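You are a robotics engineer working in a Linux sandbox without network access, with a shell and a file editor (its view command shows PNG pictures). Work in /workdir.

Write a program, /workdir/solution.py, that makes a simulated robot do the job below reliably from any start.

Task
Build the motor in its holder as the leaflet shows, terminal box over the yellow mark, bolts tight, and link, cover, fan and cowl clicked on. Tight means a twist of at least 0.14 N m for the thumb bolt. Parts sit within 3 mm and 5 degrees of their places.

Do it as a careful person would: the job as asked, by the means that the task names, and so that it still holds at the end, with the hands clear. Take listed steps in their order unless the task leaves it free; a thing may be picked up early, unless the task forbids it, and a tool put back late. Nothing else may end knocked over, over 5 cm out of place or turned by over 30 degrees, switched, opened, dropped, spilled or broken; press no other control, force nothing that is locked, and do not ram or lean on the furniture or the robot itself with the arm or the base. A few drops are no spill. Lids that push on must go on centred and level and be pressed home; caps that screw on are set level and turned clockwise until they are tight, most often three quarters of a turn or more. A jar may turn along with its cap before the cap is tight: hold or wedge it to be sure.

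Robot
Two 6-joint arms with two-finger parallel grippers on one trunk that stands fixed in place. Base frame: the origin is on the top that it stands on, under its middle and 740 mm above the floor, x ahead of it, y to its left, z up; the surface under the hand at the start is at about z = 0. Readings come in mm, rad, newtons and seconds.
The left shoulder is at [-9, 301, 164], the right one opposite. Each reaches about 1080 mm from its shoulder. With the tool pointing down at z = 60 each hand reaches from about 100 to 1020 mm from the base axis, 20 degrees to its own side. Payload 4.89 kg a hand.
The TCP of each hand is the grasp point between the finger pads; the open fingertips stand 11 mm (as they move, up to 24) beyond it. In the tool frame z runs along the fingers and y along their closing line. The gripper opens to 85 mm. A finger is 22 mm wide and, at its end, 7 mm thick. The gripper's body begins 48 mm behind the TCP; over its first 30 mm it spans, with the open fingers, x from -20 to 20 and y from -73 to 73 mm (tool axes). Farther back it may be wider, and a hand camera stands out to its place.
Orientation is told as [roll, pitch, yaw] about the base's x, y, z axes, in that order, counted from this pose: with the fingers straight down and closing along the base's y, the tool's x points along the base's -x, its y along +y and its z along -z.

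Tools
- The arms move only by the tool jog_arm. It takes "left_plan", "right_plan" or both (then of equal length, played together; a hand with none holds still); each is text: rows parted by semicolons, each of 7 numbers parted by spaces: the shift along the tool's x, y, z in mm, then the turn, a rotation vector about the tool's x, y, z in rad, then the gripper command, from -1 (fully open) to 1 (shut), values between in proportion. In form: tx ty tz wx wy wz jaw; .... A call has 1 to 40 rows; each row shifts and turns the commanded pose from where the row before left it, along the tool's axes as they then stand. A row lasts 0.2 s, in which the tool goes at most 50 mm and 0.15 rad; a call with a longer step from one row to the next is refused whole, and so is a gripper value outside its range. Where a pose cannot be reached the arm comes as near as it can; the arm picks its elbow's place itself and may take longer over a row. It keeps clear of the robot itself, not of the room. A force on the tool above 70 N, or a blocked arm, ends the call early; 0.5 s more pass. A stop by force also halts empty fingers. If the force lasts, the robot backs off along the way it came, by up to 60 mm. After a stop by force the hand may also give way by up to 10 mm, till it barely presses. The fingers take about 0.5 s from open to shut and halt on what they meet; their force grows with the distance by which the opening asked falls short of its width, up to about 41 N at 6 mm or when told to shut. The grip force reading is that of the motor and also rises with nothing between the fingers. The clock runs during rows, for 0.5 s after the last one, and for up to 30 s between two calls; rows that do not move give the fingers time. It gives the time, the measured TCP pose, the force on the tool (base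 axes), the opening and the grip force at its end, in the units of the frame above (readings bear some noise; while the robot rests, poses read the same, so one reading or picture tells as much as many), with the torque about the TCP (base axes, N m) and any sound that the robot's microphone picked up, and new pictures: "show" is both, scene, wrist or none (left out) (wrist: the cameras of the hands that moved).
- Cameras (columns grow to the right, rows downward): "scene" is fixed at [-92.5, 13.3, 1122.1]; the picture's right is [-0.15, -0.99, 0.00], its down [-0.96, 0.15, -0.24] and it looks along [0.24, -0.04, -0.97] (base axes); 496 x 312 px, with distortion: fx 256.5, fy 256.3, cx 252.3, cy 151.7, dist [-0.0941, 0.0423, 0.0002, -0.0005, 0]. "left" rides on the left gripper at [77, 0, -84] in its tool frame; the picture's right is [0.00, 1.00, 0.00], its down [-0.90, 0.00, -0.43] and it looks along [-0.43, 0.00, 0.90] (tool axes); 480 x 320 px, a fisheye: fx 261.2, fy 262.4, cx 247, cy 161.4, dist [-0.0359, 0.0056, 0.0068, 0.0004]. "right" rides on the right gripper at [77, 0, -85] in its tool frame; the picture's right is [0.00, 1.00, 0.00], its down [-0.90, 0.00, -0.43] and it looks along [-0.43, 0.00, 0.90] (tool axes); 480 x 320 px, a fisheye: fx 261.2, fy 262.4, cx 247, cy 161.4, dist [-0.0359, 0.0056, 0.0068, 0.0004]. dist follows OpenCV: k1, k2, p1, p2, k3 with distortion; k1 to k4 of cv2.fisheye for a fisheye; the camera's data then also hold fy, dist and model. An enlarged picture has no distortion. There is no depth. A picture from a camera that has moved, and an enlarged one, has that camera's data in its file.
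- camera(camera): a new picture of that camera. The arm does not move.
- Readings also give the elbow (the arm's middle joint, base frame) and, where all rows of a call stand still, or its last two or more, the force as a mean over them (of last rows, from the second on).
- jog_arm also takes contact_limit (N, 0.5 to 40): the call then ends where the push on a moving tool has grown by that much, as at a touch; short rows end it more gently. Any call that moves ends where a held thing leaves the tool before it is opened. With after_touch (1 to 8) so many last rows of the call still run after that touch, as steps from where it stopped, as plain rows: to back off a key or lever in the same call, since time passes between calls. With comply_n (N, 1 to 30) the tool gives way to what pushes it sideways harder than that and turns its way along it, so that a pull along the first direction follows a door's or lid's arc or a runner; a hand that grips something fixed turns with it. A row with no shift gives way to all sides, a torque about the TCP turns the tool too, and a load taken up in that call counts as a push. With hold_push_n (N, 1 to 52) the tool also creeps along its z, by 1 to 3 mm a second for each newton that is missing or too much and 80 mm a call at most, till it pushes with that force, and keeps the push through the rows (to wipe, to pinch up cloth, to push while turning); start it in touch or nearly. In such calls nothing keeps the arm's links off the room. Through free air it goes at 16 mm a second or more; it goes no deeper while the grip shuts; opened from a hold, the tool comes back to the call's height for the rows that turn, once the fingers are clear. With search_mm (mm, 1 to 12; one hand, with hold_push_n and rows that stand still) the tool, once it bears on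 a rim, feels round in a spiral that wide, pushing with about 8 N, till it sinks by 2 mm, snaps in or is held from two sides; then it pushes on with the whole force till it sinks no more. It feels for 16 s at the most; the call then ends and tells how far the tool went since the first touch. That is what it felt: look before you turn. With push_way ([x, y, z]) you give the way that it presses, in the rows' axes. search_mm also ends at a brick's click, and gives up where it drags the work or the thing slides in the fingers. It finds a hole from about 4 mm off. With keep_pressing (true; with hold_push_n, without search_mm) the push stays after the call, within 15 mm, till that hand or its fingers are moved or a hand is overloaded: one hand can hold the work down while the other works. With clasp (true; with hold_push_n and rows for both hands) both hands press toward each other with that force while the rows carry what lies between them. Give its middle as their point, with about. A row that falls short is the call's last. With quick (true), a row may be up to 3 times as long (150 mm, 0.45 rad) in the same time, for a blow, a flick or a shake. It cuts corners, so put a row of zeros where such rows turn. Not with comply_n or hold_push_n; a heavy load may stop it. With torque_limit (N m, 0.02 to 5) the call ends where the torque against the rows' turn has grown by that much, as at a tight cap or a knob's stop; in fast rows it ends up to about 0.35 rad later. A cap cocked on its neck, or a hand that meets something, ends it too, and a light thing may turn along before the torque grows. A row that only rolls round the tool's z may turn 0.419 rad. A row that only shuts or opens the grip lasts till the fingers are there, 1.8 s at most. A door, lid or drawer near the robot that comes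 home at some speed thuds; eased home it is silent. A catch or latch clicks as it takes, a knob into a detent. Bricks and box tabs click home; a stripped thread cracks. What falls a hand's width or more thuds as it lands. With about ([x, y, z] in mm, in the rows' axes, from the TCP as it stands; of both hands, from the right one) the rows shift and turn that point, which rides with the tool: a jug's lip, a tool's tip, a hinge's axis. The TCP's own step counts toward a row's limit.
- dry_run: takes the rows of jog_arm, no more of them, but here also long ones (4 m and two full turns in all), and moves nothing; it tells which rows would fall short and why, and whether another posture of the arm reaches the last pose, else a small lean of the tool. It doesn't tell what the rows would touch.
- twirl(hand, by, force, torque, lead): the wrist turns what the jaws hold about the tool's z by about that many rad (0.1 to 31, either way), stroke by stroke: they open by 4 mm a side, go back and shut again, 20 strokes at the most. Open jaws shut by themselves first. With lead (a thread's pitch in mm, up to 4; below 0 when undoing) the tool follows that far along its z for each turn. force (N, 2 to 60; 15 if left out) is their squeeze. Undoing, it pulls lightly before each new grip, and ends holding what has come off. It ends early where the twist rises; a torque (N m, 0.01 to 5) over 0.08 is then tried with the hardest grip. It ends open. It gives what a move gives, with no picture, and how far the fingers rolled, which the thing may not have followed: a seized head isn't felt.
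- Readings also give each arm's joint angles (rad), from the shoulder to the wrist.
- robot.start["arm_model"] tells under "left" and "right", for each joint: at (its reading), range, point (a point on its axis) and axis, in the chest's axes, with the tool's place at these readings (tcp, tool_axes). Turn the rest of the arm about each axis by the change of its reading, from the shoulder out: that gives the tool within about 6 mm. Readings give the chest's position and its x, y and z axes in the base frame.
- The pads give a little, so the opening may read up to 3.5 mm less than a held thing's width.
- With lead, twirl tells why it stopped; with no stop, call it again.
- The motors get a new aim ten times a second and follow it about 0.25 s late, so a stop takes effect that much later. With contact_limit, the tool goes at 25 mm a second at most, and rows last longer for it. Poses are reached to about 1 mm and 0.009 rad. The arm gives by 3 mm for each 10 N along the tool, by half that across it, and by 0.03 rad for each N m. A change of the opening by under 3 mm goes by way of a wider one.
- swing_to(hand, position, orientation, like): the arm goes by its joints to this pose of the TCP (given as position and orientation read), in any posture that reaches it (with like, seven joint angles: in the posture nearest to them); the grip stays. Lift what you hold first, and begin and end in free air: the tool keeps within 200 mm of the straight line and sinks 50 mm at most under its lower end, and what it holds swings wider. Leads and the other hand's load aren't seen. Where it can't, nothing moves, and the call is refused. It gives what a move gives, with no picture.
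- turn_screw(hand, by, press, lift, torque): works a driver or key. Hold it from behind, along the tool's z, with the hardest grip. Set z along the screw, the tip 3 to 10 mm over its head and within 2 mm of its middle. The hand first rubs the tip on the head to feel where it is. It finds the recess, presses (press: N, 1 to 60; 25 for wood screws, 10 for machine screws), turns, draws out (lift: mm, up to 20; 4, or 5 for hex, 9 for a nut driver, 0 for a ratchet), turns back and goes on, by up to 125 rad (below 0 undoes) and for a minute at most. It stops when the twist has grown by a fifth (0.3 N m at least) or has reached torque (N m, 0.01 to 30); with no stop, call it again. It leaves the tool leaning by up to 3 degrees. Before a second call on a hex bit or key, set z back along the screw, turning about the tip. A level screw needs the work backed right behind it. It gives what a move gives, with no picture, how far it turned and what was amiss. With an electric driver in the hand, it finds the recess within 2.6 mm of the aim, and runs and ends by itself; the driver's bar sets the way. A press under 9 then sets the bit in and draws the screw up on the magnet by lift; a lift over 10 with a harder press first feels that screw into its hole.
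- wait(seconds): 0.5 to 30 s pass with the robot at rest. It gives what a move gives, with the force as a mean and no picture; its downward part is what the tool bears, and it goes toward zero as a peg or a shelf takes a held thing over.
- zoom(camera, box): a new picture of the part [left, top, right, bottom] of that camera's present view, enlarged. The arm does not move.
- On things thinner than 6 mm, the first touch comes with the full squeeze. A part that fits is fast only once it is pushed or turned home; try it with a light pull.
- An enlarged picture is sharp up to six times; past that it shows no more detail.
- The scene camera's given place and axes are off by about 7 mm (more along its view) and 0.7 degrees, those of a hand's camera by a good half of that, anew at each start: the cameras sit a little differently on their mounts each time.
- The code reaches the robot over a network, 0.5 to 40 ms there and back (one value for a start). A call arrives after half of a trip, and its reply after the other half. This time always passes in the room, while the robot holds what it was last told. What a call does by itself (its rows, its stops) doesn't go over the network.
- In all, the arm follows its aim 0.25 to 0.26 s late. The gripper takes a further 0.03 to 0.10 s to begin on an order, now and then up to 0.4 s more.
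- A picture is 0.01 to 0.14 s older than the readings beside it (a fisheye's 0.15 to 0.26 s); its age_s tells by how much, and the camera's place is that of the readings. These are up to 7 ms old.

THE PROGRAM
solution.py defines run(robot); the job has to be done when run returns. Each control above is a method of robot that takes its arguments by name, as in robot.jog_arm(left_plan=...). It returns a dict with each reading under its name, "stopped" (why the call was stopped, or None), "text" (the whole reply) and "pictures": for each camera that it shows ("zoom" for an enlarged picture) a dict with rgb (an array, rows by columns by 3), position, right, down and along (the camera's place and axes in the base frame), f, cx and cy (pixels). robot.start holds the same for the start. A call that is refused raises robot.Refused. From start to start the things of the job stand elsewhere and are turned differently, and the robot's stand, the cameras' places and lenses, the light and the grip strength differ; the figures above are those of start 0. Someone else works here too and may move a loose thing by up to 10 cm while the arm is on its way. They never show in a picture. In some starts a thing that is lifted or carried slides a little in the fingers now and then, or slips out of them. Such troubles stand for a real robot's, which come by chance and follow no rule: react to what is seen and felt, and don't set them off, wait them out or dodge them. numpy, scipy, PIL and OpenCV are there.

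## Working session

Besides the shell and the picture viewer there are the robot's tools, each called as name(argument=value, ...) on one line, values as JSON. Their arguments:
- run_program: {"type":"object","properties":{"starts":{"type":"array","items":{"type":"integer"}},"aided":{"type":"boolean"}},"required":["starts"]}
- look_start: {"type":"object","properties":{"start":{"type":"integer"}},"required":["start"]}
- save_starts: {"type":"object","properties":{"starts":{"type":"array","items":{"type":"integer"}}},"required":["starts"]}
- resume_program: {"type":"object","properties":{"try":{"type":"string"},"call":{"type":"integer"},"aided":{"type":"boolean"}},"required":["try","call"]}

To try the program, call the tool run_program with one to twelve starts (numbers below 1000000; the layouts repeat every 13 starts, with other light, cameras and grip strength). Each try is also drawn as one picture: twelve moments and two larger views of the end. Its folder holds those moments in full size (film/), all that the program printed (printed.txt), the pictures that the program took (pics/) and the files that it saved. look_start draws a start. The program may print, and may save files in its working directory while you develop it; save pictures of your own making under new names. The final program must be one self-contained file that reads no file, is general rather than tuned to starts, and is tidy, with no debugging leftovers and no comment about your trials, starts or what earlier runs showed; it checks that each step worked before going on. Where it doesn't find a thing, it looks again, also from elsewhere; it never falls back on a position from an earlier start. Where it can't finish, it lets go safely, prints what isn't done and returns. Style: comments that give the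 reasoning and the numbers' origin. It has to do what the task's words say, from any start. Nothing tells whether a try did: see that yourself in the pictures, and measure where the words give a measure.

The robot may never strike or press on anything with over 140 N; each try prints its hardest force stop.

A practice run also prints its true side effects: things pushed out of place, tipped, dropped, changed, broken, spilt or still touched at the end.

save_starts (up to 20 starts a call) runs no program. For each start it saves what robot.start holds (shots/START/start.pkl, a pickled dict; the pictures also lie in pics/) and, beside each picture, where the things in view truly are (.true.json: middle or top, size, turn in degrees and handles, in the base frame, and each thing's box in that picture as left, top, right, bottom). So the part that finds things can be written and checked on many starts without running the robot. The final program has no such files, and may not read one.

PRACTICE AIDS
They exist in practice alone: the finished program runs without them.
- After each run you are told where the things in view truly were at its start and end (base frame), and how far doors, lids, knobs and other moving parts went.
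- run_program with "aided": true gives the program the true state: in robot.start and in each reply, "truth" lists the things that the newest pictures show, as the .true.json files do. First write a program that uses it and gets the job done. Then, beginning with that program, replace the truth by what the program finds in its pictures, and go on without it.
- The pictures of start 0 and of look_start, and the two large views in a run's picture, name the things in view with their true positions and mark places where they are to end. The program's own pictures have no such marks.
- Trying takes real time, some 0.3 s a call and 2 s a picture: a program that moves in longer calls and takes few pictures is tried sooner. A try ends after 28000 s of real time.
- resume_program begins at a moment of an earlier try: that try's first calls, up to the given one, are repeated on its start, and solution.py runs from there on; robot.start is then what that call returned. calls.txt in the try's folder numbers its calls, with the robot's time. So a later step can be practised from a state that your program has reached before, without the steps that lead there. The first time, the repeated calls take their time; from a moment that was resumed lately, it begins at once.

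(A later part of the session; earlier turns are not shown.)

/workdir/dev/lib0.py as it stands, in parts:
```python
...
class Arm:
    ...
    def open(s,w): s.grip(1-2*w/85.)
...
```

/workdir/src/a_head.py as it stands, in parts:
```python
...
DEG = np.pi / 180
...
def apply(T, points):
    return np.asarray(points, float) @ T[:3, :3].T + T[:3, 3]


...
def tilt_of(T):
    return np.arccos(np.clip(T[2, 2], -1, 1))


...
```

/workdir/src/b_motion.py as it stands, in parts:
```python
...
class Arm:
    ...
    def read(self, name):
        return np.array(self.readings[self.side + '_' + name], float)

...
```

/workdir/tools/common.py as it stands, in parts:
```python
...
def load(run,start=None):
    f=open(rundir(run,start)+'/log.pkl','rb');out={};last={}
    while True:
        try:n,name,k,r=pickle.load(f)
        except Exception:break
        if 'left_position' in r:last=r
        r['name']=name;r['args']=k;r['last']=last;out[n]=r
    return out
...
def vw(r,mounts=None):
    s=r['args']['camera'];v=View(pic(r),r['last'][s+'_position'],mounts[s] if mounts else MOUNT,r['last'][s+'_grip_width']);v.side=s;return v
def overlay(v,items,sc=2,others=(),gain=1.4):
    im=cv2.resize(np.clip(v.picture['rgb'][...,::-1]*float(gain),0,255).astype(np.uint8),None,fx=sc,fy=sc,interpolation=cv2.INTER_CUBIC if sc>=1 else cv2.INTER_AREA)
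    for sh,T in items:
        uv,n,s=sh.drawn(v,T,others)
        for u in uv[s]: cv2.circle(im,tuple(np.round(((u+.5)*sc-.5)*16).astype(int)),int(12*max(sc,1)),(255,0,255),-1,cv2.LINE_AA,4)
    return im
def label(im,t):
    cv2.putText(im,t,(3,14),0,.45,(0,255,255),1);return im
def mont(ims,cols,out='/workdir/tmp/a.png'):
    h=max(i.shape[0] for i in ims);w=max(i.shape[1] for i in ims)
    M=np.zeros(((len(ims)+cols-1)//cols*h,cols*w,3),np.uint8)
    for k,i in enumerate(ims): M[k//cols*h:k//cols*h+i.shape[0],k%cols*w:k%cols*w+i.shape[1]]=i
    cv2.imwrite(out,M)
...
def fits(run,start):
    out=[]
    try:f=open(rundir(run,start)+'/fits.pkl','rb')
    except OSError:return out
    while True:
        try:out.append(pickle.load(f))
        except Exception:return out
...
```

run_program(starts=[26,29,30,35,15,19,21,23], aided=true)

```text
start 26: the program ran to its end; ended at 1130 s after 658 calls; force stops 0; side effects: none; picture: runs/027_start26/film.png
truly, at the start (base frame, mm): drive shield middle [79.0, 100.0, 9.0], turned -81.0 degrees; ball bearing middle [273.0, 279.0, 17.0], turned -101.0 degrees; small stator middle [214.0, 134.0, 20.0], turned -71.0 degrees; rotor middle [343.0, -231.0, 58.0], turned -91.0 degrees; spacer sleeve middle [376.0, 260.0, 18.0], turned -101.0 degrees; ball bearing middle [324.0, 270.0, 17.0], turned -101.0 degrees; rear shield middle [74.0, -129.0, 13.0], turned -110.0 degrees; thumb bolt middle [344.0, -175.0, 42.0], turned -91.0 degrees; thumb bolt middle [342.0, -287.0, 42.0], turned -91.0 degrees; terminal cover middle [123.0, 265.0, 13.0], turned -126.0 degrees; fan middle [186.0, -231.0, 9.0], turned -96.0 degrees; fan cowl middle [232.0, -339.0, 13.0], turned -60.0 degrees; leaflet middle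 [515.0, -84.0, 133.0], turned -87.0 degrees; safety goggles middle [528.0, -490.0, 37.0], turned -105.0 degrees; drilled block middle [343.0, -231.0, 17.0], turned -91.0 degrees
truly, at the end (base frame, mm): drive shield middle [198.0, -30.0, 43.0], turned 90.0 degrees; ball bearing middle [198.0, -30.0, 92.0], turned 170.0 degrees; small stator middle [186.0, -30.0, 68.0], turned -90.0 degrees; rotor middle [198.0, -30.0, 68.0], turned -91.0 degrees; spacer sleeve middle [198.0, -30.0, 83.0], turned -94.0 degrees; ball bearing middle [198.0, -30.0, 52.0], turned -131.0 degrees; rear shield middle [198.0, -30.0, 97.0], turned -90.0 degrees; thumb bolt middle [198.0, -70.0, 82.0], turned -114.0 degrees; thumb bolt middle [198.0, 10.0, 82.0], turned -179.0 degrees; terminal cover middle [157.0, -31.0, 79.0], turned -89.0 degrees; fan middle [198.0, -30.0, 115.0], turned -66.0 degrees; fan cowl middle [198.0, -30.0, 117.0], turned -59.0 degrees; drilled block middle [343.0, -231.0, 17.0], turned -91.0 degrees; leaflet middle [515.0, -84.0, 133.0], turned -87.0 degrees; bearing plate middle [324.0, 270.0, 9.0], turned -101.0 degrees
second bolt: fitted
bolts: tight
fan: fitted
cowl: fitted
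The motor is built.
real time 1909 cpu 161

start 29: the program ran to its end; ended at 290 s after 178 calls; force stops 0; side effects: none; picture: runs/027_start29/film.png
truly, at the start (base frame, mm): drive shield middle [33.0, 140.0, 9.0], turned -96.0 degrees; ball bearing middle [228.0, 260.0, 17.0], turned -95.0 degrees; small stator middle [214.0, 134.0, 20.0], turned -64.0 degrees; rotor middle [323.0, -218.0, 58.0], turned -99.0 degrees; spacer sleeve middle [331.0, 251.0, 18.0], turned -95.0 degrees; ball bearing middle [279.0, 255.0, 17.0], turned -95.0 degrees; rear shield middle [43.0, -215.0, 13.0], turned -70.0 degrees; thumb bolt middle [332.0, -163.0, 42.0], turned -99.0 degrees; thumb bolt middle [314.0, -274.0, 42.0], turned -99.0 degrees; delta link middle [63.0, 248.0, 10.0], turned -93.0 degrees; terminal cover middle [124.0, 221.0, 13.0], turned -78.0 degrees; fan middle [168.0, -205.0, 9.0], turned -108.0 degrees; fan cowl middle [214.0, -317.0, 13.0], turned -56.0 degrees; safety goggles middle [528.0, -490.0, 37.0], turned -105.0 degrees; leaflet middle [512.0, 2.0, 133.0], turned -96.0 degrees; drilled block middle [323.0, -218.0, 17.0], turned -99.0 degrees
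truly, at the end (base frame, mm): drive shield middle [198.0, -30.0, 43.0], turned -90.0 degrees; ball bearing middle [198.0, -30.0, 52.0], turned -95.0 degrees; small stator middle [185.0, -30.0, 68.0], turned -90.0 degrees; rotor middle [96.0, 110.0, 16.0], turned -142.0 degrees; spacer sleeve middle [331.0, 251.0, 18.0], turned -95.0 degrees; ball bearing middle [279.0, 255.0, 17.0], turned -95.0 degrees; rear shield middle [43.0, -215.0, 13.0], turned -70.0 degrees; thumb bolt middle [332.0, -163.0, 42.0], turned -99.0 degrees; thumb bolt middle [315.0, -274.0, 42.0], turned -99.0 degrees; delta link middle [157.0, -30.0, 77.0], turned -89.0 degrees; terminal cover middle [157.0, -30.0, 79.0], turned -89.0 degrees; fan middle [168.0, -205.0, 9.0], turned -108.0 degrees; fan cowl middle [214.0, -317.0, 13.0], turned -56.0 degrees; drilled block middle [323.0, -218.0, 17.0], turned -99.0 degrees; leaflet middle [512.0, 2.0, 133.0], turned -96.0 degrees; safety goggles middle [528.0, -490.0, 37.0], turned -105.0 degrees
rotor: neither hand can get at it
rotor: neither hand can get at it
rotor: neither hand can get at it
rotor: neither hand can get at it
Stopped: the rotor could not be fitted. Not done: rotor, sleeve, second bearing, rear shield, first bolt, second bolt, fan, cowl, tightening the bolts.
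real time 435 cpu 48

start 30: the program ran to its end; ended at 929 s after 522 calls; force stops 0; side effects: none; picture: runs/027_start30/film.png
truly, at the start (base frame, mm): drive shield middle [99.0, 143.0, 9.0], turned -77.0 degrees; ball bearing middle [223.0, 240.0, 17.0], turned -85.0 degrees; small stator middle [280.0, 119.0, 20.0], turned -76.0 degrees; rotor middle [351.0, -135.0, 58.0], turned -64.0 degrees; spacer sleeve middle [326.0, 249.0, 18.0], turned -85.0 degrees; ball bearing middle [274.0, 244.0, 17.0], turned -85.0 degrees; rear shield middle [20.0, -174.0, 13.0], turned -86.0 degrees; thumb bolt middle [327.0, -85.0, 42.0], turned -64.0 degrees; thumb bolt middle [376.0, -186.0, 42.0], turned -64.0 degrees; delta link middle [11.0, 184.0, 10.0], turned -48.0 degrees; terminal cover middle [39.0, 249.0, 13.0], turned -82.0 degrees; fan middle [205.0, -178.0, 9.0], turned -74.0 degrees; fan cowl middle [133.0, -292.0, 13.0], turned -92.0 degrees; safety goggles middle [528.0, -490.0, 37.0], turned -105.0 degrees; leaflet middle [531.0, -22.0, 133.0], turned -89.0 degrees; drilled block middle [351.0, -135.0, 17.0], turned -64.0 degrees
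truly, at the end (base frame, mm): drive shield middle [198.0, -30.0, 43.0], turned -90.0 degrees; ball bearing middle [197.0, -30.0, 92.0], turned -84.0 degrees; small stator middle [185.0, -30.0, 68.0], turned -90.0 degrees; rotor middle [198.0, -30.0, 68.0], turned -64.0 degrees; spacer sleeve middle [198.0, -30.0, 83.0], turned -87.0 degrees; ball bearing middle [197.0, -30.0, 52.0], turned -87.0 degrees; rear shield middle [198.0, -30.0, 98.0], turned -89.0 degrees; thumb bolt middle [249.0, -96.0, 11.0], turned 118.0 degrees; thumb bolt middle [197.0, 10.0, 86.0], turned -35.0 degrees; delta link middle [157.0, -30.0, 77.0], turned -90.0 degrees; terminal cover middle [157.0, -30.0, 79.0], turned -90.0 degrees; fan middle [205.0, -178.0, 9.0], turned -74.0 degrees; fan cowl middle [133.0, -292.0, 13.0], turned -92.0 degrees; drilled block middle [351.0, -135.0, 17.0], turned -64.0 degrees; leaflet middle [531.0, -22.0, 133.0], turned -89.0 degrees; bearing plate middle [275.0, 247.0, 9.0], turned -86.0 degrees
second bolt: neither hand can get at it
second bolt: neither hand can get at it
second bolt: neither hand can get at it
second bolt: neither hand can get at it
Stopped: the second bolt could not be fitted. Not done: second bolt, fan, cowl, tightening the bolts.
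real time 1421 cpu 170

start 35: the program ran to its end; ended at 1183 s after 612 calls; force stops 0; side effects: none; picture: runs/027_start35/film.png
truly, at the start (base frame, mm): drive shield middle [7.0, 135.0, 9.0], turned -43.0 degrees; ball bearing middle [139.0, 275.0, 17.0], turned -77.0 degrees; small stator middle [231.0, 137.0, 20.0], turned -104.0 degrees; rotor middle [332.0, -167.0, 58.0], turned -83.0 degrees; spacer sleeve middle [240.0, 298.0, 18.0], turned -77.0 degrees; ball bearing middle [189.0, 287.0, 17.0], turned -77.0 degrees; rear shield middle [2.0, -144.0, 13.0], turned -119.0 degrees; thumb bolt middle [325.0, -112.0, 42.0], turned -83.0 degrees; thumb bolt middle [338.0, -223.0, 42.0], turned -83.0 degrees; delta link middle [9.0, 221.0, 10.0], turned -59.0 degrees; terminal cover middle [148.0, 124.0, 13.0], turned -66.0 degrees; fan middle [230.0, -125.0, 9.0], turned -121.0 degrees; fan cowl middle [185.0, -346.0, 13.0], turned -84.0 degrees; leaflet middle [481.0, -10.0, 133.0], turned -91.0 degrees; safety goggles middle [478.0, -490.0, 37.0], turned -105.0 degrees; drilled block middle [332.0, -167.0, 17.0], turned -83.0 degrees
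truly, at the end (base frame, mm): drive shield middle [148.0, -30.0, 43.0], turned -90.0 degrees; ball bearing middle [148.0, -30.0, 92.0], turned -37.0 degrees; small stator middle [135.0, -30.0, 68.0], turned -90.0 degrees; rotor middle [148.0, -30.0, 68.0], turned -73.0 degrees; spacer sleeve middle [148.0, -30.0, 83.0], turned 148.0 degrees; ball bearing middle [148.0, -30.0, 52.0], turned -74.0 degrees; rear shield middle [148.0, -30.0, 98.0], turned -91.0 degrees; thumb bolt middle [149.0, 10.0, 86.0], turned -83.0 degrees; thumb bolt middle [328.0, -344.0, 7.0], turned 30.0 degrees; delta link middle [107.0, -30.0, 77.0], turned -92.0 degrees; terminal cover middle [56.0, -50.0, 15.0], turned 73.0 degrees; fan middle [230.0, -125.0, 9.0], turned -121.0 degrees; fan cowl middle [185.0, -346.0, 13.0], turned -84.0 degrees; drilled block middle [332.0, -167.0, 17.0], turned -83.0 degrees; leaflet middle [481.0, -10.0, 133.0], turned -91.0 degrees; safety goggles middle [478.0, -490.0, 37.0], turned -105.0 degrees
second bolt: neither hand can get at it
second bolt: neither hand can get at it
second bolt: neither hand can get at it
second bolt: neither hand can get at it
Stopped: the second bolt could not be fitted. Not done: second bolt, fan, cowl, tightening the bolts.
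real time 2088 cpu 136

start 15: the program ran to its end; ended at 780 s after 475 calls; force stops 0; side effects: none; picture: runs/027_start15/film.png
truly, at the start (base frame, mm): ball bearing middle [280.0, 269.0, 17.0], turned -75.0 degrees; small stator middle [187.0, 140.0, 20.0], turned -55.0 degrees; rotor middle [306.0, -216.0, 58.0], turned -106.0 degrees; spacer sleeve middle [381.0, 295.0, 18.0], turned -75.0 degrees; ball bearing middle [330.0, 282.0, 17.0], turned -75.0 degrees; rear shield middle [28.0, -182.0, 13.0], turned -113.0 degrees; thumb bolt middle [322.0, -162.0, 42.0], turned -106.0 degrees; thumb bolt middle [290.0, -270.0, 42.0], turned -106.0 degrees; delta link middle [123.0, 303.0, 10.0], turned -51.0 degrees; terminal cover middle [144.0, 248.0, 13.0], turned -73.0 degrees; fan middle [131.0, -174.0, 9.0], turned -76.0 degrees; fan cowl middle [239.0, -375.0, 13.0], turned -94.0 degrees; leaflet middle [514.0, -26.0, 133.0], turned -92.0 degrees; safety goggles middle [528.0, -490.0, 37.0], turned -105.0 degrees
truly, at the end (base frame, mm): drive shield middle [198.0, -30.0, 43.0], turned -89.0 degrees; ball bearing middle [198.0, -30.0, 52.0], turned -75.0 degrees; small stator middle [185.0, -30.0, 68.0], turned -89.0 degrees; rotor middle [197.0, -30.0, 68.0], turned -106.0 degrees; spacer sleeve middle [197.0, -30.0, 83.0], turned -67.0 degrees; ball bearing middle [197.0, -30.0, 92.0], turned -76.0 degrees; rear shield middle [198.0, -31.0, 97.0], turned -90.0 degrees; thumb bolt middle [197.0, 10.0, 82.0], turned -134.0 degrees; thumb bolt middle [198.0, -70.0, 82.0], turned -127.0 degrees; terminal cover middle [157.0, -31.0, 79.0], turned -89.0 degrees; fan middle [197.0, -30.0, 115.0], turned -95.0 degrees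; fan cowl middle [198.0, -31.0, 117.0], turned -94.0 degrees; drilled block middle [306.0, -216.0, 17.0], turned -107.0 degrees; leaflet middle [514.0, -26.0, 133.0], turned -92.0 degrees
second bolt: fitted
bolts: tight
fan: fitted
cowl: fitted
The motor is built.
real time 1537 cpu 107

start 19: the program ran to its end; ended at 750 s after 438 calls; force stops 0; side effects: none; picture: runs/027_start19/film.png
truly, at the start (base frame, mm): drive shield middle [25.0, 166.0, 9.0], turned -109.0 degrees; small stator middle [207.0, 181.0, 20.0], turned -73.0 degrees; rotor middle [347.0, -92.0, 58.0], turned -82.0 degrees; spacer sleeve middle [295.0, 345.0, 18.0], turned -87.0 degrees; ball bearing middle [243.0, 342.0, 17.0], turned -87.0 degrees; rear shield middle [13.0, -171.0, 13.0], turned -104.0 degrees; thumb bolt middle [340.0, -36.0, 42.0], turned -82.0 degrees; thumb bolt middle [355.0, -148.0, 42.0], turned -82.0 degrees; fan middle [120.0, -172.0, 9.0], turned -127.0 degrees; fan cowl middle [233.0, -317.0, 13.0], turned -89.0 degrees; leaflet middle [504.0, -1.0, 133.0], turned -88.0 degrees; safety goggles middle [528.0, -440.0, 37.0], turned -105.0 degrees; drilled block middle [347.0, -92.0, 17.0], turned -82.0 degrees
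truly, at the end (base frame, mm): drive shield middle [198.0, 20.0, 43.0], turned -90.0 degrees; small stator middle [185.0, 19.0, 68.0], turned -90.0 degrees; rotor middle [197.0, 20.0, 68.0], turned -69.0 degrees; spacer sleeve middle [197.0, 20.0, 83.0], turned -81.0 degrees; ball bearing middle [197.0, 20.0, 52.0], turned -87.0 degrees; rear shield middle [197.0, 20.0, 97.0], turned -90.0 degrees; thumb bolt middle [197.0, 60.0, 82.0], turned -143.0 degrees; thumb bolt middle [198.0, -20.0, 82.0], turned -108.0 degrees; terminal cover middle [157.0, 19.0, 79.0], turned -90.0 degrees; fan middle [197.0, 20.0, 115.0], turned -126.0 degrees; fan cowl middle [197.0, 20.0, 117.0], turned -88.0 degrees; drilled block middle [347.0, -92.0, 17.0], turned -82.0 degrees; leaflet middle [504.0, -1.0, 133.0], turned -88.0 degrees; bearing plate middle [243.0, 342.0, 9.0], turned -87.0 degrees
second bolt: fitted
bolts: tight
fan: fitted
cowl: fitted
The motor is built.
real time 1556 cpu 51

start 21: the program ran to its end; ended at 693 s after 434 calls; force stops 0; side effects: none; picture: runs/027_start21/film.png
truly, at the start (base frame, mm): drive shield middle [174.0, 227.0, 9.0], turned -109.0 degrees; ball bearing middle [249.0, 363.0, 17.0], turned -91.0 degrees; small stator middle [290.0, 256.0, 20.0], turned -92.0 degrees; rotor middle [284.0, -159.0, 58.0], turned -117.0 degrees; spacer sleeve middle [353.0, 361.0, 18.0], turned -91.0 degrees; ball bearing middle [301.0, 362.0, 17.0], turned -91.0 degrees; rear shield middle [77.0, -121.0, 13.0], turned -99.0 degrees; thumb bolt middle [310.0, -109.0, 42.0], turned -117.0 degrees; thumb bolt middle [259.0, -209.0, 42.0], turned -117.0 degrees; terminal cover middle [18.0, 219.0, 13.0], turned -85.0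 degrees; fan middle [174.0, -66.0, 9.0], turned -84.0 degrees; fan cowl middle [33.0, -235.0, 13.0], turned -78.0 degrees; leaflet middle [497.0, 1.0, 133.0], turned -86.0 degrees; bearing plate middle [301.0, 362.0, 9.0], turned -91.0 degrees; safety goggles middle [528.0, -390.0, 37.0], turned -105.0 degrees; drilled block middle [284.0, -159.0, 17.0], turned -117.0 degrees
truly, at the end (base frame, mm): drive shield middle [198.0, 69.0, 43.0], turned -89.0 degrees; ball bearing middle [198.0, 69.0, 92.0], turned -88.0 degrees; small stator middle [185.0, 69.0, 68.0], turned -89.0 degrees; spacer sleeve middle [197.0, 69.0, 83.0], turned -90.0 degrees; ball bearing middle [198.0, 69.0, 52.0], turned -88.0 degrees; rear shield middle [198.0, 69.0, 97.0], turned -90.0 degrees; thumb bolt middle [198.0, 29.0, 82.0], turned -135.0 degrees; thumb bolt middle [198.0, 109.0, 82.0], turned -143.0 degrees; terminal cover middle [157.0, 68.0, 79.0], turned -89.0 degrees; fan middle [198.0, 69.0, 115.0], turned -113.0 degrees; fan cowl middle [198.0, 69.0, 117.0], turned -78.0 degrees; leaflet middle [497.0, 1.0, 133.0], turned -86.0 degrees; drilled block middle [284.0, -159.0, 17.0], turned -117.0 degrees; bearing plate middle [301.0, 362.0, 9.0], turned -91.0 degrees
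second bolt: fitted
bolts: tight
fan: fitted
cowl: fitted
The motor is built.
real time 1350 cpu 51

start 23: the program ran to its end; ended at 658 s after 404 calls; force stops 0; side effects: none; picture: runs/027_start23/film.png
truly, at the start (base frame, mm): drive shield middle [150.0, 128.0, 9.0], turned -66.0 degrees; ball bearing middle [223.0, 299.0, 17.0], turned -81.0 degrees; small stator middle [265.0, 162.0, 20.0], turned -82.0 degrees; rotor middle [281.0, -251.0, 58.0], turned -115.0 degrees; spacer sleeve middle [325.0, 315.0, 18.0], turned -81.0 degrees; ball bearing middle [274.0, 307.0, 17.0], turned -81.0 degrees; rear shield middle [25.0, -142.0, 13.0], turned -122.0 degrees; thumb bolt middle [305.0, -200.0, 42.0], turned -115.0 degrees; thumb bolt middle [257.0, -301.0, 42.0], turned -115.0 degrees; delta link middle [17.0, 166.0, 10.0], turned -84.0 degrees; terminal cover middle [148.0, 220.0, 13.0], turned -105.0 degrees; fan middle [135.0, -173.0, 9.0], turned -67.0 degrees; fan cowl middle [91.0, -287.0, 13.0], turned -88.0 degrees; leaflet middle [508.0, -43.0, 133.0], turned -88.0 degrees; safety goggles middle [528.0, -490.0, 37.0], turned -105.0 degrees; drilled block middle [281.0, -251.0, 17.0], turned -115.0 degrees
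truly, at the end (base frame, mm): drive shield middle [198.0, -30.0, 43.0], turned -89.0 degrees; ball bearing middle [198.0, -29.0, 52.0], turned -81.0 degrees; small stator middle [185.0, -29.0, 68.0], turned -89.0 degrees; rotor middle [198.0, -30.0, 68.0], turned -113.0 degrees; spacer sleeve middle [198.0, -29.0, 83.0], turned -75.0 degrees; ball bearing middle [198.0, -29.0, 92.0], turned -79.0 degrees; rear shield middle [198.0, -29.0, 97.0], turned -90.0 degrees; thumb bolt middle [197.0, 10.0, 82.0], turned -170.0 degrees; thumb bolt middle [198.0, -70.0, 82.0], turned -125.0 degrees; terminal cover middle [157.0, -30.0, 79.0], turned -89.0 degrees; fan middle [198.0, -30.0, 115.0], turned -97.0 degrees; fan cowl middle [198.0, -29.0, 117.0], turned -87.0 degrees; drilled block middle [281.0, -251.0, 17.0], turned -115.0 degrees; leaflet middle [508.0, -43.0, 133.0], turned -88.0 degrees
bolts: tight
fan: fitted
cowl: out of reach
cowl: fitted
The motor is built.
real time 1264 cpu 59
```

```bash
cd /workdir; for s in 26 29 30; do echo == $s; grep -v -E '^   #|FIT|CAL' runs/027_start$s/out.txt | cut -c1-250 | uniq -c | sed 's/^ *1 //' | grep -v -E 'CHOOSE.*lean 0 drop 0.0 cost 0'; done
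```

```text
== 26
  ASSIGN shield[78,100,9] bearing[272,280,17] stator[226,139,20] link[41,282,10] cover[122,265,12] rotor[344,-230,58] sleeve[375,260,18] bearing[324,270,17] shield[74,-129,13] bolt[342,-286,42] bolt[345,-174,42] fan[186,-230,9] cowl[234,-340,12]
  TESTDROP drive shield row 7 of 9 [197.93 -29.77 100.  ]
drive shield: let go for practice
  INSPECT drive shield lead [198. -30.  43.] -> ([97.0, -7.0, 8.3], 179) true [([98.0, -7.0, 9.0], 180)]
  CHOOSE drive shield left 45 RELOCATE lean 180 drop 0.0 cost 8 5 cpu 0.1
drive shield: fitted
  CHOOSE first bearing right 60  lean 0 drop 3.5 cost 23 15 cpu 1.0
  TESTDROP first bearing row 6 of 13 [232.27 110.71 100.  ]
first bearing: let go for practice
  INSPECT first bearing lead [225.  82.   4.] -> False true [([226.0, 137.0, 4.0], 0), ([324.0, 270.0, 17.0], 0)]
  INSPECT first bearing lead [273. 279.  17.] -> False true [([226.0, 137.0, 4.0], 0), ([324.0, 270.0, 17.0], 0)]
first bearing: it was not found
  ASSIGN bearing[324,270,17]??? stator[226,139,20] linkNone cover[122,265,12] rotor[344,-230,58] sleeve[375,261,18] bearing[45,279,17]?? shield[74,-130,13] bolt[342,-286,42] bolt[345,-174,42] fan[185,-231,9] cowl[234,-339,12]
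  INSPECT first bearing lead [324. 270.  17.] -> ([324.4, 269.7, 16.5], 0) true [([226.0, 137.0, 4.0], 0), ([324.0, 270.0, 17.0], 0)]
  CHOOSE first bearing left 120  lean 0 drop 3.5 cost 26 15 cpu 1.2
first bearing: fitted
  TESTDROP stator row 4 of 8 [211.51  53.53 120.3 ]
stator: let go for practice
  INSPECT stator lead [207.  25.  20.] -> ([214.2, 96.0, 19.2], 0) true [([203.0, 92.0, 20.0], 0)]
stator: fitted
  ASSIGN link[41,282,10] cover[124,265,12] rotor[344,-230,58] sleeve[375,261,18] bearing[229,136,4]??? shield[74,-130,13] bolt[342,-286,42] bolt[344,-175,42] fan[185,-230,9] cowl[232,-339,12]
  CHOOSE link right 180 RELOCATE lean 12 drop 0.0 cost 35 0 cpu 0.8
  TESTDROP link row 2 of 10 [137.33 121.81 140.  ]
link: let go for practice
  INSPECT link lead [137. 122.  10.] -> ([136.9, 123.6, 10.2], 0) true [([137.0, 123.0, 10.0], 0)]
link: it is not where it was seen
  ASSIGN link[95,58,10]?? cover[122,265,12] rotor[344,-230,58] sleeve[375,262,18] bearing[229,138,4]??? shield[72,-130,13] bolt[342,-286,42] bolt[344,-175,42] fan[185,-231,9] cowl[232,-339,12]
  INSPECT link lead [95. 58. 10.] -> ([97.6, 61.7, 9.8], 1) true [([98.0, 62.0, 10.0], 0)]
link: fitted
  TESTDROP cover row 5 of 13 [135.18 157.33 112.47]
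cover: let go for practice
  INSPECT cover lead [137. 130.  12.] -> ([131.6, 165.7, 12.2], 0) true [([132.0, 166.0, 13.0], 0)]
cover: fitted
rotor: fitted
  CHOOSE sleeve right 0  lean 0 drop 4.0 cost 20 56 cpu 1.4
sleeve: fitted
  INSPECT second bearing lead [229. 138.   4.] -> ([228.2, 136.9, 3.3], 0) true [([228.0, 137.0, 4.0], 0), ([198.0, -30.0, 52.0], 0)]
second bearing: fitted
rear shield: fitted
first bolt: fitted
second bolt: fitted
bolts: tight
fan: fitted
cowl: fitted
The motor is built.
real time 1909 cpu 161
== 29
  ASSIGN shield[34,140,9] bearing[228,260,17] stator[225,140,20] link[64,248,10] cover[124,221,12] rotor[324,-218,58] sleeve[331,251,18] bearing[280,255,17] shield[44,-215,13] bolt[315,-274,42] bolt[332,-162,42] fan[169,-206,9] cowl[215,-318,12]
  CHOOSE drive shield left 330  lean 0 drop 0.0 cost 10 14 cpu 0.2
drive shield: fitted
  CHOOSE first bearing right 90  lean 0 drop 3.5 cost 23 15 cpu 1.2
first bearing: fitted
stator: fitted
  CHOOSE link right 270  lean 0 drop 0.0 cost 19 29 cpu 0.2
link: fitted
cover: fitted
  TESTDROP rotor row 9 of 11 [198.34 -29.88 200.  ]
rotor: let go for practice
  INSPECT rotor lead [198. -30.  68.] -> False true [([96.0, 110.0, 16.0], 90)]
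  INSPECT rotor lead [ 323. -218.   58.] -> ([335.4, -203.0, 14.7], 90) true [([96.0, 110.0, 16.0], 90)]
      9 rotor: neither hand can get at it
Stopped: the rotor could not be fitted. Not done: rotor, sleeve, second bearing, rear shield, first bolt, second bolt, fan, cowl, tightening the bolts.
real time 435 cpu 48
== 30
  ASSIGN shield[99,145,9] bearing[274,246,17] stator[290,124,20] link[10,184,10] cover[38,249,12] rotor[351,-135,58] sleeve[325,249,18] bearing[222,241,17] shield[22,-174,13] bolt[328,-84,42] bolt[375,-186,42] fan[205,-176,9] cowl[132,-294,12]
  CHOOSE drive shield left 150  lean 0 drop 0.0 cost 18 14 cpu 0.3
drive shield: it is not in the fingers (0.0 mm)
  INSPECT drive shield lead [ 99. 143.   9.] -> ([98.3, 143.9, 9.3], 0) true [([98.0, 144.0, 9.0], 0)]
  CHOOSE drive shield left 30  lean 0 drop 0.0 cost 16 14 cpu 0.3
drive shield: fitted
  CHOOSE first bearing left 300  lean 0 drop 3.5 cost 28 15 cpu 1.3
first bearing: fitted
stator: it is not in the fingers (0.2 mm)
  INSPECT stator lead [292. 122.  20.] -> ([293.1, 122.5, 19.7], 0) true [([281.0, 120.0, 20.0], 0)]
stator: fitted
  CHOOSE link left 90  lean 12 drop 0.0 cost 0 25 cpu 0.2
link: fitted
  CHOOSE cover right 270  lean 12 drop 0.0 cost 5 25 cpu 0.3
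cover: fitted
rotor: fitted
  CHOOSE sleeve right 150  lean 0 drop 4.0 cost 20 56 cpu 1.3
sleeve: fitted
  CHOOSE second bearing right 150  lean 0 drop 2.0 cost 33 38 cpu 1.2
second bearing: fitted
  CHOOSE rear shield right 150  lean 12 drop 0.0 cost 0 12 cpu 0.3
rear shield: fitted
  TESTDROP first bolt row 1 of 9 [326.36 -85.36 177.4 ]
first bolt: let go for practice
  INSPECT first bolt lead [326. -85.  42.] -> False true [([346.0, -115.0, 41.0], 83), ([375.0, -186.0, 42.0], 0)]
first bolt: it was not found
  ASSIGN bolt[375,-186,42]??? bolt[225,235,42]??? fan[205,-178,9] cowl[132,-294,12]
  INSPECT first bolt lead [ 375. -186.   42.] -> ([375.2, -185.8, 42.2], 0) true [([346.0, -115.0, 41.0], 83), ([375.0, -186.0, 42.0], 0)]
first bolt: fitted
  INSPECT second bolt lead [225. 235.  42.] -> ([239.2, 222.8, -10.0], 82) true [([346.0, -115.0, 41.0], 83), ([197.0, 10.0, 86.0], 0)]
  CHOOSE second bolt right 0  lean 45 drop 5.8 cost 1067 0 cpu 0.4
second bolt: it is not in the fingers (0.1 mm)
  INSPECT second bolt lead [239. 221. -10.] -> ([239.4, 222.8, -5.5], 84) true [([346.0, -115.0, 41.0], 83), ([197.0, 10.0, 86.0], 0)]
  CHOOSE second bolt right 180  lean 45 drop 6.7 cost 1066 0 cpu 0.4
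second bolt: it is not where it was seen
  ASSIGN bolt[216,235,42]??? fan[205,-178,9] cowl[132,-294,12]
  INSPECT second bolt lead [216. 235.  42.] -> ([240.0, 220.9, 0.5], 86) true [([346.0, -115.0, 41.0], 83), ([197.0, 10.0, 86.0], 0)]
  CHOOSE second bolt right 0  lean 45 drop 7.3 cost 1068 0 cpu 0.4
second bolt: it is not in the fingers (0.4 mm)
  INSPECT second bolt lead [240. 221.   0.] -> ([236.9, 262.5, -4.4], 85) true [([346.0, -115.0, 41.0], 83), ([197.0, 10.0, 86.0], 0)]
  CHOOSE second bolt right 180  lean 45 drop 6.9 cost 1066 0 cpu 0.4
second bolt: it is not where it was seen
  ASSIGN bolt[220,238,42]??? fan[205,-178,9] cowl[134,-292,12]
  INSPECT second bolt lead [220. 238.  42.] -> ([239.0, 227.2, -7.2], 85) true [([346.0, -115.0, 41.0], 83), ([197.0, 10.0, 86.0], 0)]
  CHOOSE second bolt right 0  lean 45 drop 6.6 cost 1066 0 cpu 0.4
second bolt: it is not where it was seen
  ASSIGN bolt[270,241,42]??? fan[205,-176,9] cowl[132,-294,12]
  INSPECT second bolt lead [270. 241.  42.] -> False true [([346.0, -115.0, 41.0], 83), ([197.0, 10.0, 86.0], 0)]
  INSPECT second bolt lead [ 354. -111.    7.] -> ([343.8, -116.1, 40.6], 84) true [([346.0, -115.0, 41.0], 83), ([197.0, 10.0, 86.0], 0)]
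  CHOOSE second bolt left 0  lean 45 drop 7.8 cost 43 0 cpu 0.5
  TESTDROP second bolt row 6 of 25 [ 318.32 -130.73  130.85]
second bolt: let go for practice
  INSPECT second bolt lead [ 287. -120.   21.] -> ([191.3, -126.5, 6.6], 85) true [([249.0, -96.0, 11.0], 92), ([197.0, 10.0, 86.0], 0)]
      4 second bolt: neither hand can get at it
Stopped: the second bolt could not be fitted. Not done: second bolt, fan, cowl, tightening the bolts.
real time 1421 cpu 170
```

```bash
cd /workdir && for s in 35; do echo == $s; grep -v -E '^   #|FIT|CAL' runs/027_start$s/out.txt | cut -c1-250 | uniq -c | sed 's/^ *1 //' ; done; for s in 15 19 21 23; do echo == $s; grep -v -E '^   #|FIT|CAL|CHOOSE|fitted$' runs/027_start$s/out.txt | cut -c1-250 | uniq -c | sed 's/^ *1 //' ; done
```

```text
== 35
  ASSIGN shield[8,135,9] bearing[190,288,17] stator[244,135,20] link[10,220,10] cover[149,124,12] rotor[333,-168,58] sleeve[240,298,18] bearing[139,275,17] shield[5,-144,13] bolt[326,-111,42] bolt[340,-224,42] fan[231,-126,9] cowl[186,-348,12]
  CHOOSE drive shield left 0  lean 0 drop 0.0 cost 0 14 cpu 0.2
drive shield: fitted
  CHOOSE first bearing right 90  lean 0 drop 3.5 cost 23 15 cpu 1.0
first bearing: fitted
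  CHOOSE stator right 180  lean 0 drop 0.0 cost 0 0 cpu 0.2
  TESTDROP stator row 1 of 9 [242.77 134.18 120.  ]
stator: let go for practice
  INSPECT stator lead [243. 134.  20.] -> ([231.1, 138.2, 19.4], 0) true [([219.0, 142.0, 20.0], 0)]
  CHOOSE stator right 210  lean 0 drop 0.0 cost 0 0 cpu 0.2
stator: fitted
  CHOOSE link right 270  lean 0 drop 0.0 cost 0 28 cpu 0.2
link: fitted
  CHOOSE cover right 270  lean 0 drop 0.0 cost 0 22 cpu 0.2
  TESTDROP cover row 3 of 8 [134.48  72.37 125.1 ]
cover: let go for practice
  INSPECT cover lead [129.  47.  12.] -> False true [([233.0, 99.0, 15.0], 90)]
  INSPECT cover lead [148. 123.  12.] -> ([233.6, 98.6, 13.8], 89) true [([233.0, 99.0, 15.0], 90)]
  CHOOSE cover right 0 RELOCATE lean 45 drop 0.0 cost 111 0 cpu 0.4
  CHOOSE cover right 90  lean 0 drop 0.0 cost 0 22 cpu 0.2
cover: it would not go in
  INSPECT cover lead [209. 121.  12.] -> ([209.0, 120.9, 11.1], 3) true [([209.0, 121.0, 12.0], 90)]
  CHOOSE cover left 270  lean 0 drop 0.0 cost 0 22 cpu 0.2
cover: it would not go in
  INSPECT cover lead [209. 121.  11.] -> ([208.9, 119.9, 12.5], 90) true [([209.0, 120.0, 12.0], 90)]
  CHOOSE cover left 90  lean 45 drop 0.0 cost 39 46 cpu 0.5
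cover: it would not go in
  INSPECT cover lead [209. 120.  12.] -> ([209.4, 120.0, 11.5], 90) true [([209.0, 120.0, 12.0], 90)]
  CHOOSE cover left 270  lean 45 drop 0.0 cost 23 46 cpu 0.5
cover: fitted
  CHOOSE rotor left 180  lean 0 drop 0.0 cost 0 37 cpu 1.5
rotor: fitted
  CHOOSE sleeve right 90  lean 0 drop 4.0 cost 20 56 cpu 1.2
  TESTDROP sleeve row 10 of 13 [163.16  24.83 156.92]
sleeve: let go for practice
  INSPECT sleeve lead [156.  -3.   5.] -> False true [([153.0, 165.0, 5.0], 0)]
  INSPECT sleeve lead [240. 298.  18.] -> False true [([153.0, 165.0, 5.0], 0)]
sleeve: it was not found
  ASSIGN sleeve[154,165,5]??? bearing[140,274,17] shield[4,-145,13] bolt[328,-112,42] bolt[339,-225,42] fan[231,-126,9] cowl[185,-348,12]
  INSPECT sleeve lead [154. 165.   5.] -> ([153.6, 165.2, 4.7], 0) true [([153.0, 165.0, 5.0], 0)]
  CHOOSE sleeve right 120  lean 0 drop 4.0 cost 0 56 cpu 2.6
sleeve: fitted
  CHOOSE second bearing right 120  lean 0 drop 2.0 cost 33 38 cpu 0.9
second bearing: fitted
  CHOOSE rear shield right 30  lean 0 drop 0.0 cost 8 24 cpu 0.2
rear shield: fitted
  CHOOSE first bolt right 90  lean 0 drop 0.0 cost 0 9 cpu 1.0
first bolt: fitted
  CHOOSE second bolt right 90  lean 0 drop 0.0 cost 0 9 cpu 1.1
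  TESTDROP second bolt row 4 of 10 [ 253.93 -155.14  172.13]
second bolt: let go for practice
  INSPECT second bolt lead [ 233. -139.   38.] -> False true [([149.0, 10.0, 86.0], 0), ([328.0, -344.0, 7.0], 84)]
  INSPECT second bolt lead [ 338. -223.   43.] -> ([323.2, -203.0, -17.4], 87) true [([149.0, 10.0, 86.0], 0), ([328.0, -344.0, 7.0], 84)]
      9 second bolt: neither hand can get at it
Stopped: the second bolt could not be fitted. Not done: second bolt, fan, cowl, tightening the bolts.
real time 2088 cpu 136
== 15
  ASSIGN shield[6,111,9] bearing[280,270,17] stator[198,148,20]? link[124,304,10] cover[144,249,12] rotor[307,-215,58] sleeve[381,295,18] bearing[331,282,17] shield[30,-182,13] bolt[322,-161,42] bolt[291,-269,42] fan[130,-174,9] cowl[240,-375,12]
  INSPECT stator lead [198. 148.  20.] -> ([197.4, 146.8, 19.5], 0) true [([187.0, 140.0, 20.0], 0)]
stator: it is not where it was seen
  ASSIGN stator[141,152,20]? link[124,304,10] cover[142,248,12] rotor[307,-215,58] sleeve[380,295,18] bearing[331,282,17] shield[30,-182,13] bolt[322,-162,42] bolt[291,-270,42] fan[131,-174,9] cowl[240,-376,12]
  INSPECT stator lead [141. 152.  20.] -> ([138.4, 151.9, 19.1], 0) true [([128.0, 145.0, 20.0], 0)]
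bolts: tight
The motor is built.
real time 1537 cpu 107
== 19
  ASSIGN shield[25,168,9] bearing[244,344,17] stator[219,185,20] link[118,202,10] cover[86,292,12] rotor[348,-91,58] sleeve[295,345,18] bearing[191,341,17] shield[15,-171,13] bolt[340,-36,42] bolt[355,-146,42] fan[120,-171,9] cowl[234,-319,12]
bolts: tight
The motor is built.
real time 1556 cpu 51
== 21
  ASSIGN shield[174,228,9] bearing[301,362,17] stator[302,256,20] link[36,269,10] cover[19,221,12] rotor[284,-159,58] sleeve[352,361,18] bearing[249,362,17] shield[79,-122,13] bolt[259,-209,42] bolt[310,-109,42] fan[175,-65,9] cowl[32,-236,12]
bolts: tight
The motor is built.
real time 1350 cpu 51
== 23
  ASSIGN shield[149,130,9] bearing[221,300,17] stator[278,168,20] link[16,166,10] cover[146,222,12] rotor[281,-249,58] sleeve[324,315,18] bearing[272,308,17] shield[26,-140,13] bolt[305,-198,42] bolt[258,-300,42] fan[135,-171,9] cowl[91,-285,12]
bolts: tight
cowl: out of reach
  INSPECT cowl lead [  91. -287.   12.] -> ([90.3, -287.3, 12.0], 0) true [([91.0, -287.0, 13.0], 0)]
The motor is built.
real time 1264 cpu 59
```

```bash
cd /workdir && export OMP_NUM_THREADS=1 OPENBLAS_NUM_THREADS=1 && cat tools/ins.py; cat > tools/insp.py <<'E'
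# insp.py run start name [max] : best fit of each inspection, 4 views
exec(open('/workdir/tools/common.py').read())
ims=[]
for spec in sys.argv[1:]:
    run,s,name,idx=spec.split(':');run,s=int(run),int(s);L=load(run,s);G=collections.OrderedDict()
    for f in fits(run,s):
        if f['why']=='inspect' and name in f['part']: G.setdefault(tuple(f['ns']),[]).append(f)
    G=list(G.items())
    for i in map(int,idx.split(',')):
        ns,fs=G[i];f=max(fs,key=lambda f:f['share']);print(spec,i,ns,[(round(g['share'],2),apply(g['T'],globals()[g['shape']].middle).round().astype(int).tolist(),round(tilt_of(g['T'])/DEG)) for g in fs])
        for n in ns:
            v=vw(L[n],{L[n]['args']['camera']:f['mount']});im=overlay(v,[(globals()[f['shape']],f['T'])],1,[(globals()[a],P) for a,P in f['others']],gain=1.3)
            ims.append(label(cv2.resize(im,(380,380),interpolation=cv2.INTER_AREA),'%d #%d %.2f'%(s,n,f['share'])))
mont(ims,4)
E
python tools/insp.py 27:29:rotor:1 27:30:bolt:0,9 27:35:bolt:1
```

```text
exec(open('/workdir/tools/common.py').read())
run=int(sys.argv[1]);rows=collections.defaultdict(list);P={p.name:p for p in leaflet_steps()}
for s in starts(run):
    L=load(run,s);F=fits(run,s)
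    for a,b in zip(F,F[1:]):
        if 'fitted' in b['why'] and ('held' in a['why'] or 'slid' in a['why']) and a['n']!=b['n']:
            o='';p=P[a['part']];dz=(fview(L,a).tool-a['guesses'][0])[2,3]
            for n in range(a['n']+1,b['n']):
                r=L[n]
                if r['name']!='jog_arm':continue
                sd='left' if 'left_plan' in r['args'] else 'right'
                if 'contact_limit' in r['args'] or o and r[sd+'_gripper_force']>5:
                    o+=' %s%.1f/%.0f,%.0f%s'%('S' if 'search_mm' in r['args'] else '',r[sd+'_position'][2]-dz-p.seat[2,3],r[sd+'_force'][2],norm(r[sd+'_force'][:2]),'*' if r.get('heard') else '')
            rows[a['part']].append('%d:%s'%(s,o))
for k,v in rows.items():print('%-14s'%k,' | '.join(v))
27:29:rotor:1 1 (171, 173, 175, 177) [(np.float64(0.1), [333, -219, 41], 0), (np.float64(0.6), [335, -203, 15], 90), (np.float64(0.16), [350, -205, 47], 91), (np.float64(0.13), [360, -218, 81], 2), (np.float64(0.34), [312, -231, 29], 91), (np.float64(0.25), [292, -195, 19], 90), (np.float64(0.11), [301, -231, 55], 2)]
27:30:bolt:0,9 0 (291, 293, 295, 297) [(np.float64(0.14), [331, -82, 23], 0), (np.float64(0.21), [345, -153, 4], 86), (np.float64(0.34), [357, -140, 16], 0), (np.float64(0.29), [342, -119, 36], 82), (np.float64(0.01), [394, -124, -13], 84), (np.float64(0.29), [363, -132, 23], 1), (np.float64(0.35), [351, -113, 27], 83)]
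27:30:bolt:0,9 9 (515, 517, 519, 521) [(np.float64(0.17), [307, -115, 16], 59), (np.float64(0.61), [191, -127, 7], 85), (np.float64(0.12), [265, -112, 45], 1), (np.float64(0.03), [291, -182, 68], 0), (np.float64(0.12), [247, -167, 52], 0)]
27:35:bolt:1 1 (605, 607, 609, 611) [(np.float64(0.14), [346, -224, 38], 1), (np.float64(0.59), [364, -190, 8], 84), (np.float64(0.5), [360, -188, -4], 86), (np.float64(0.79), [323, -203, -17], 87), (np.float64(0.01), [270, -221, 76], 0), (np.float64(0.15), [330, -241, 34], 1), (np.float64(0.23), [372, -170, 41], 0)]
```

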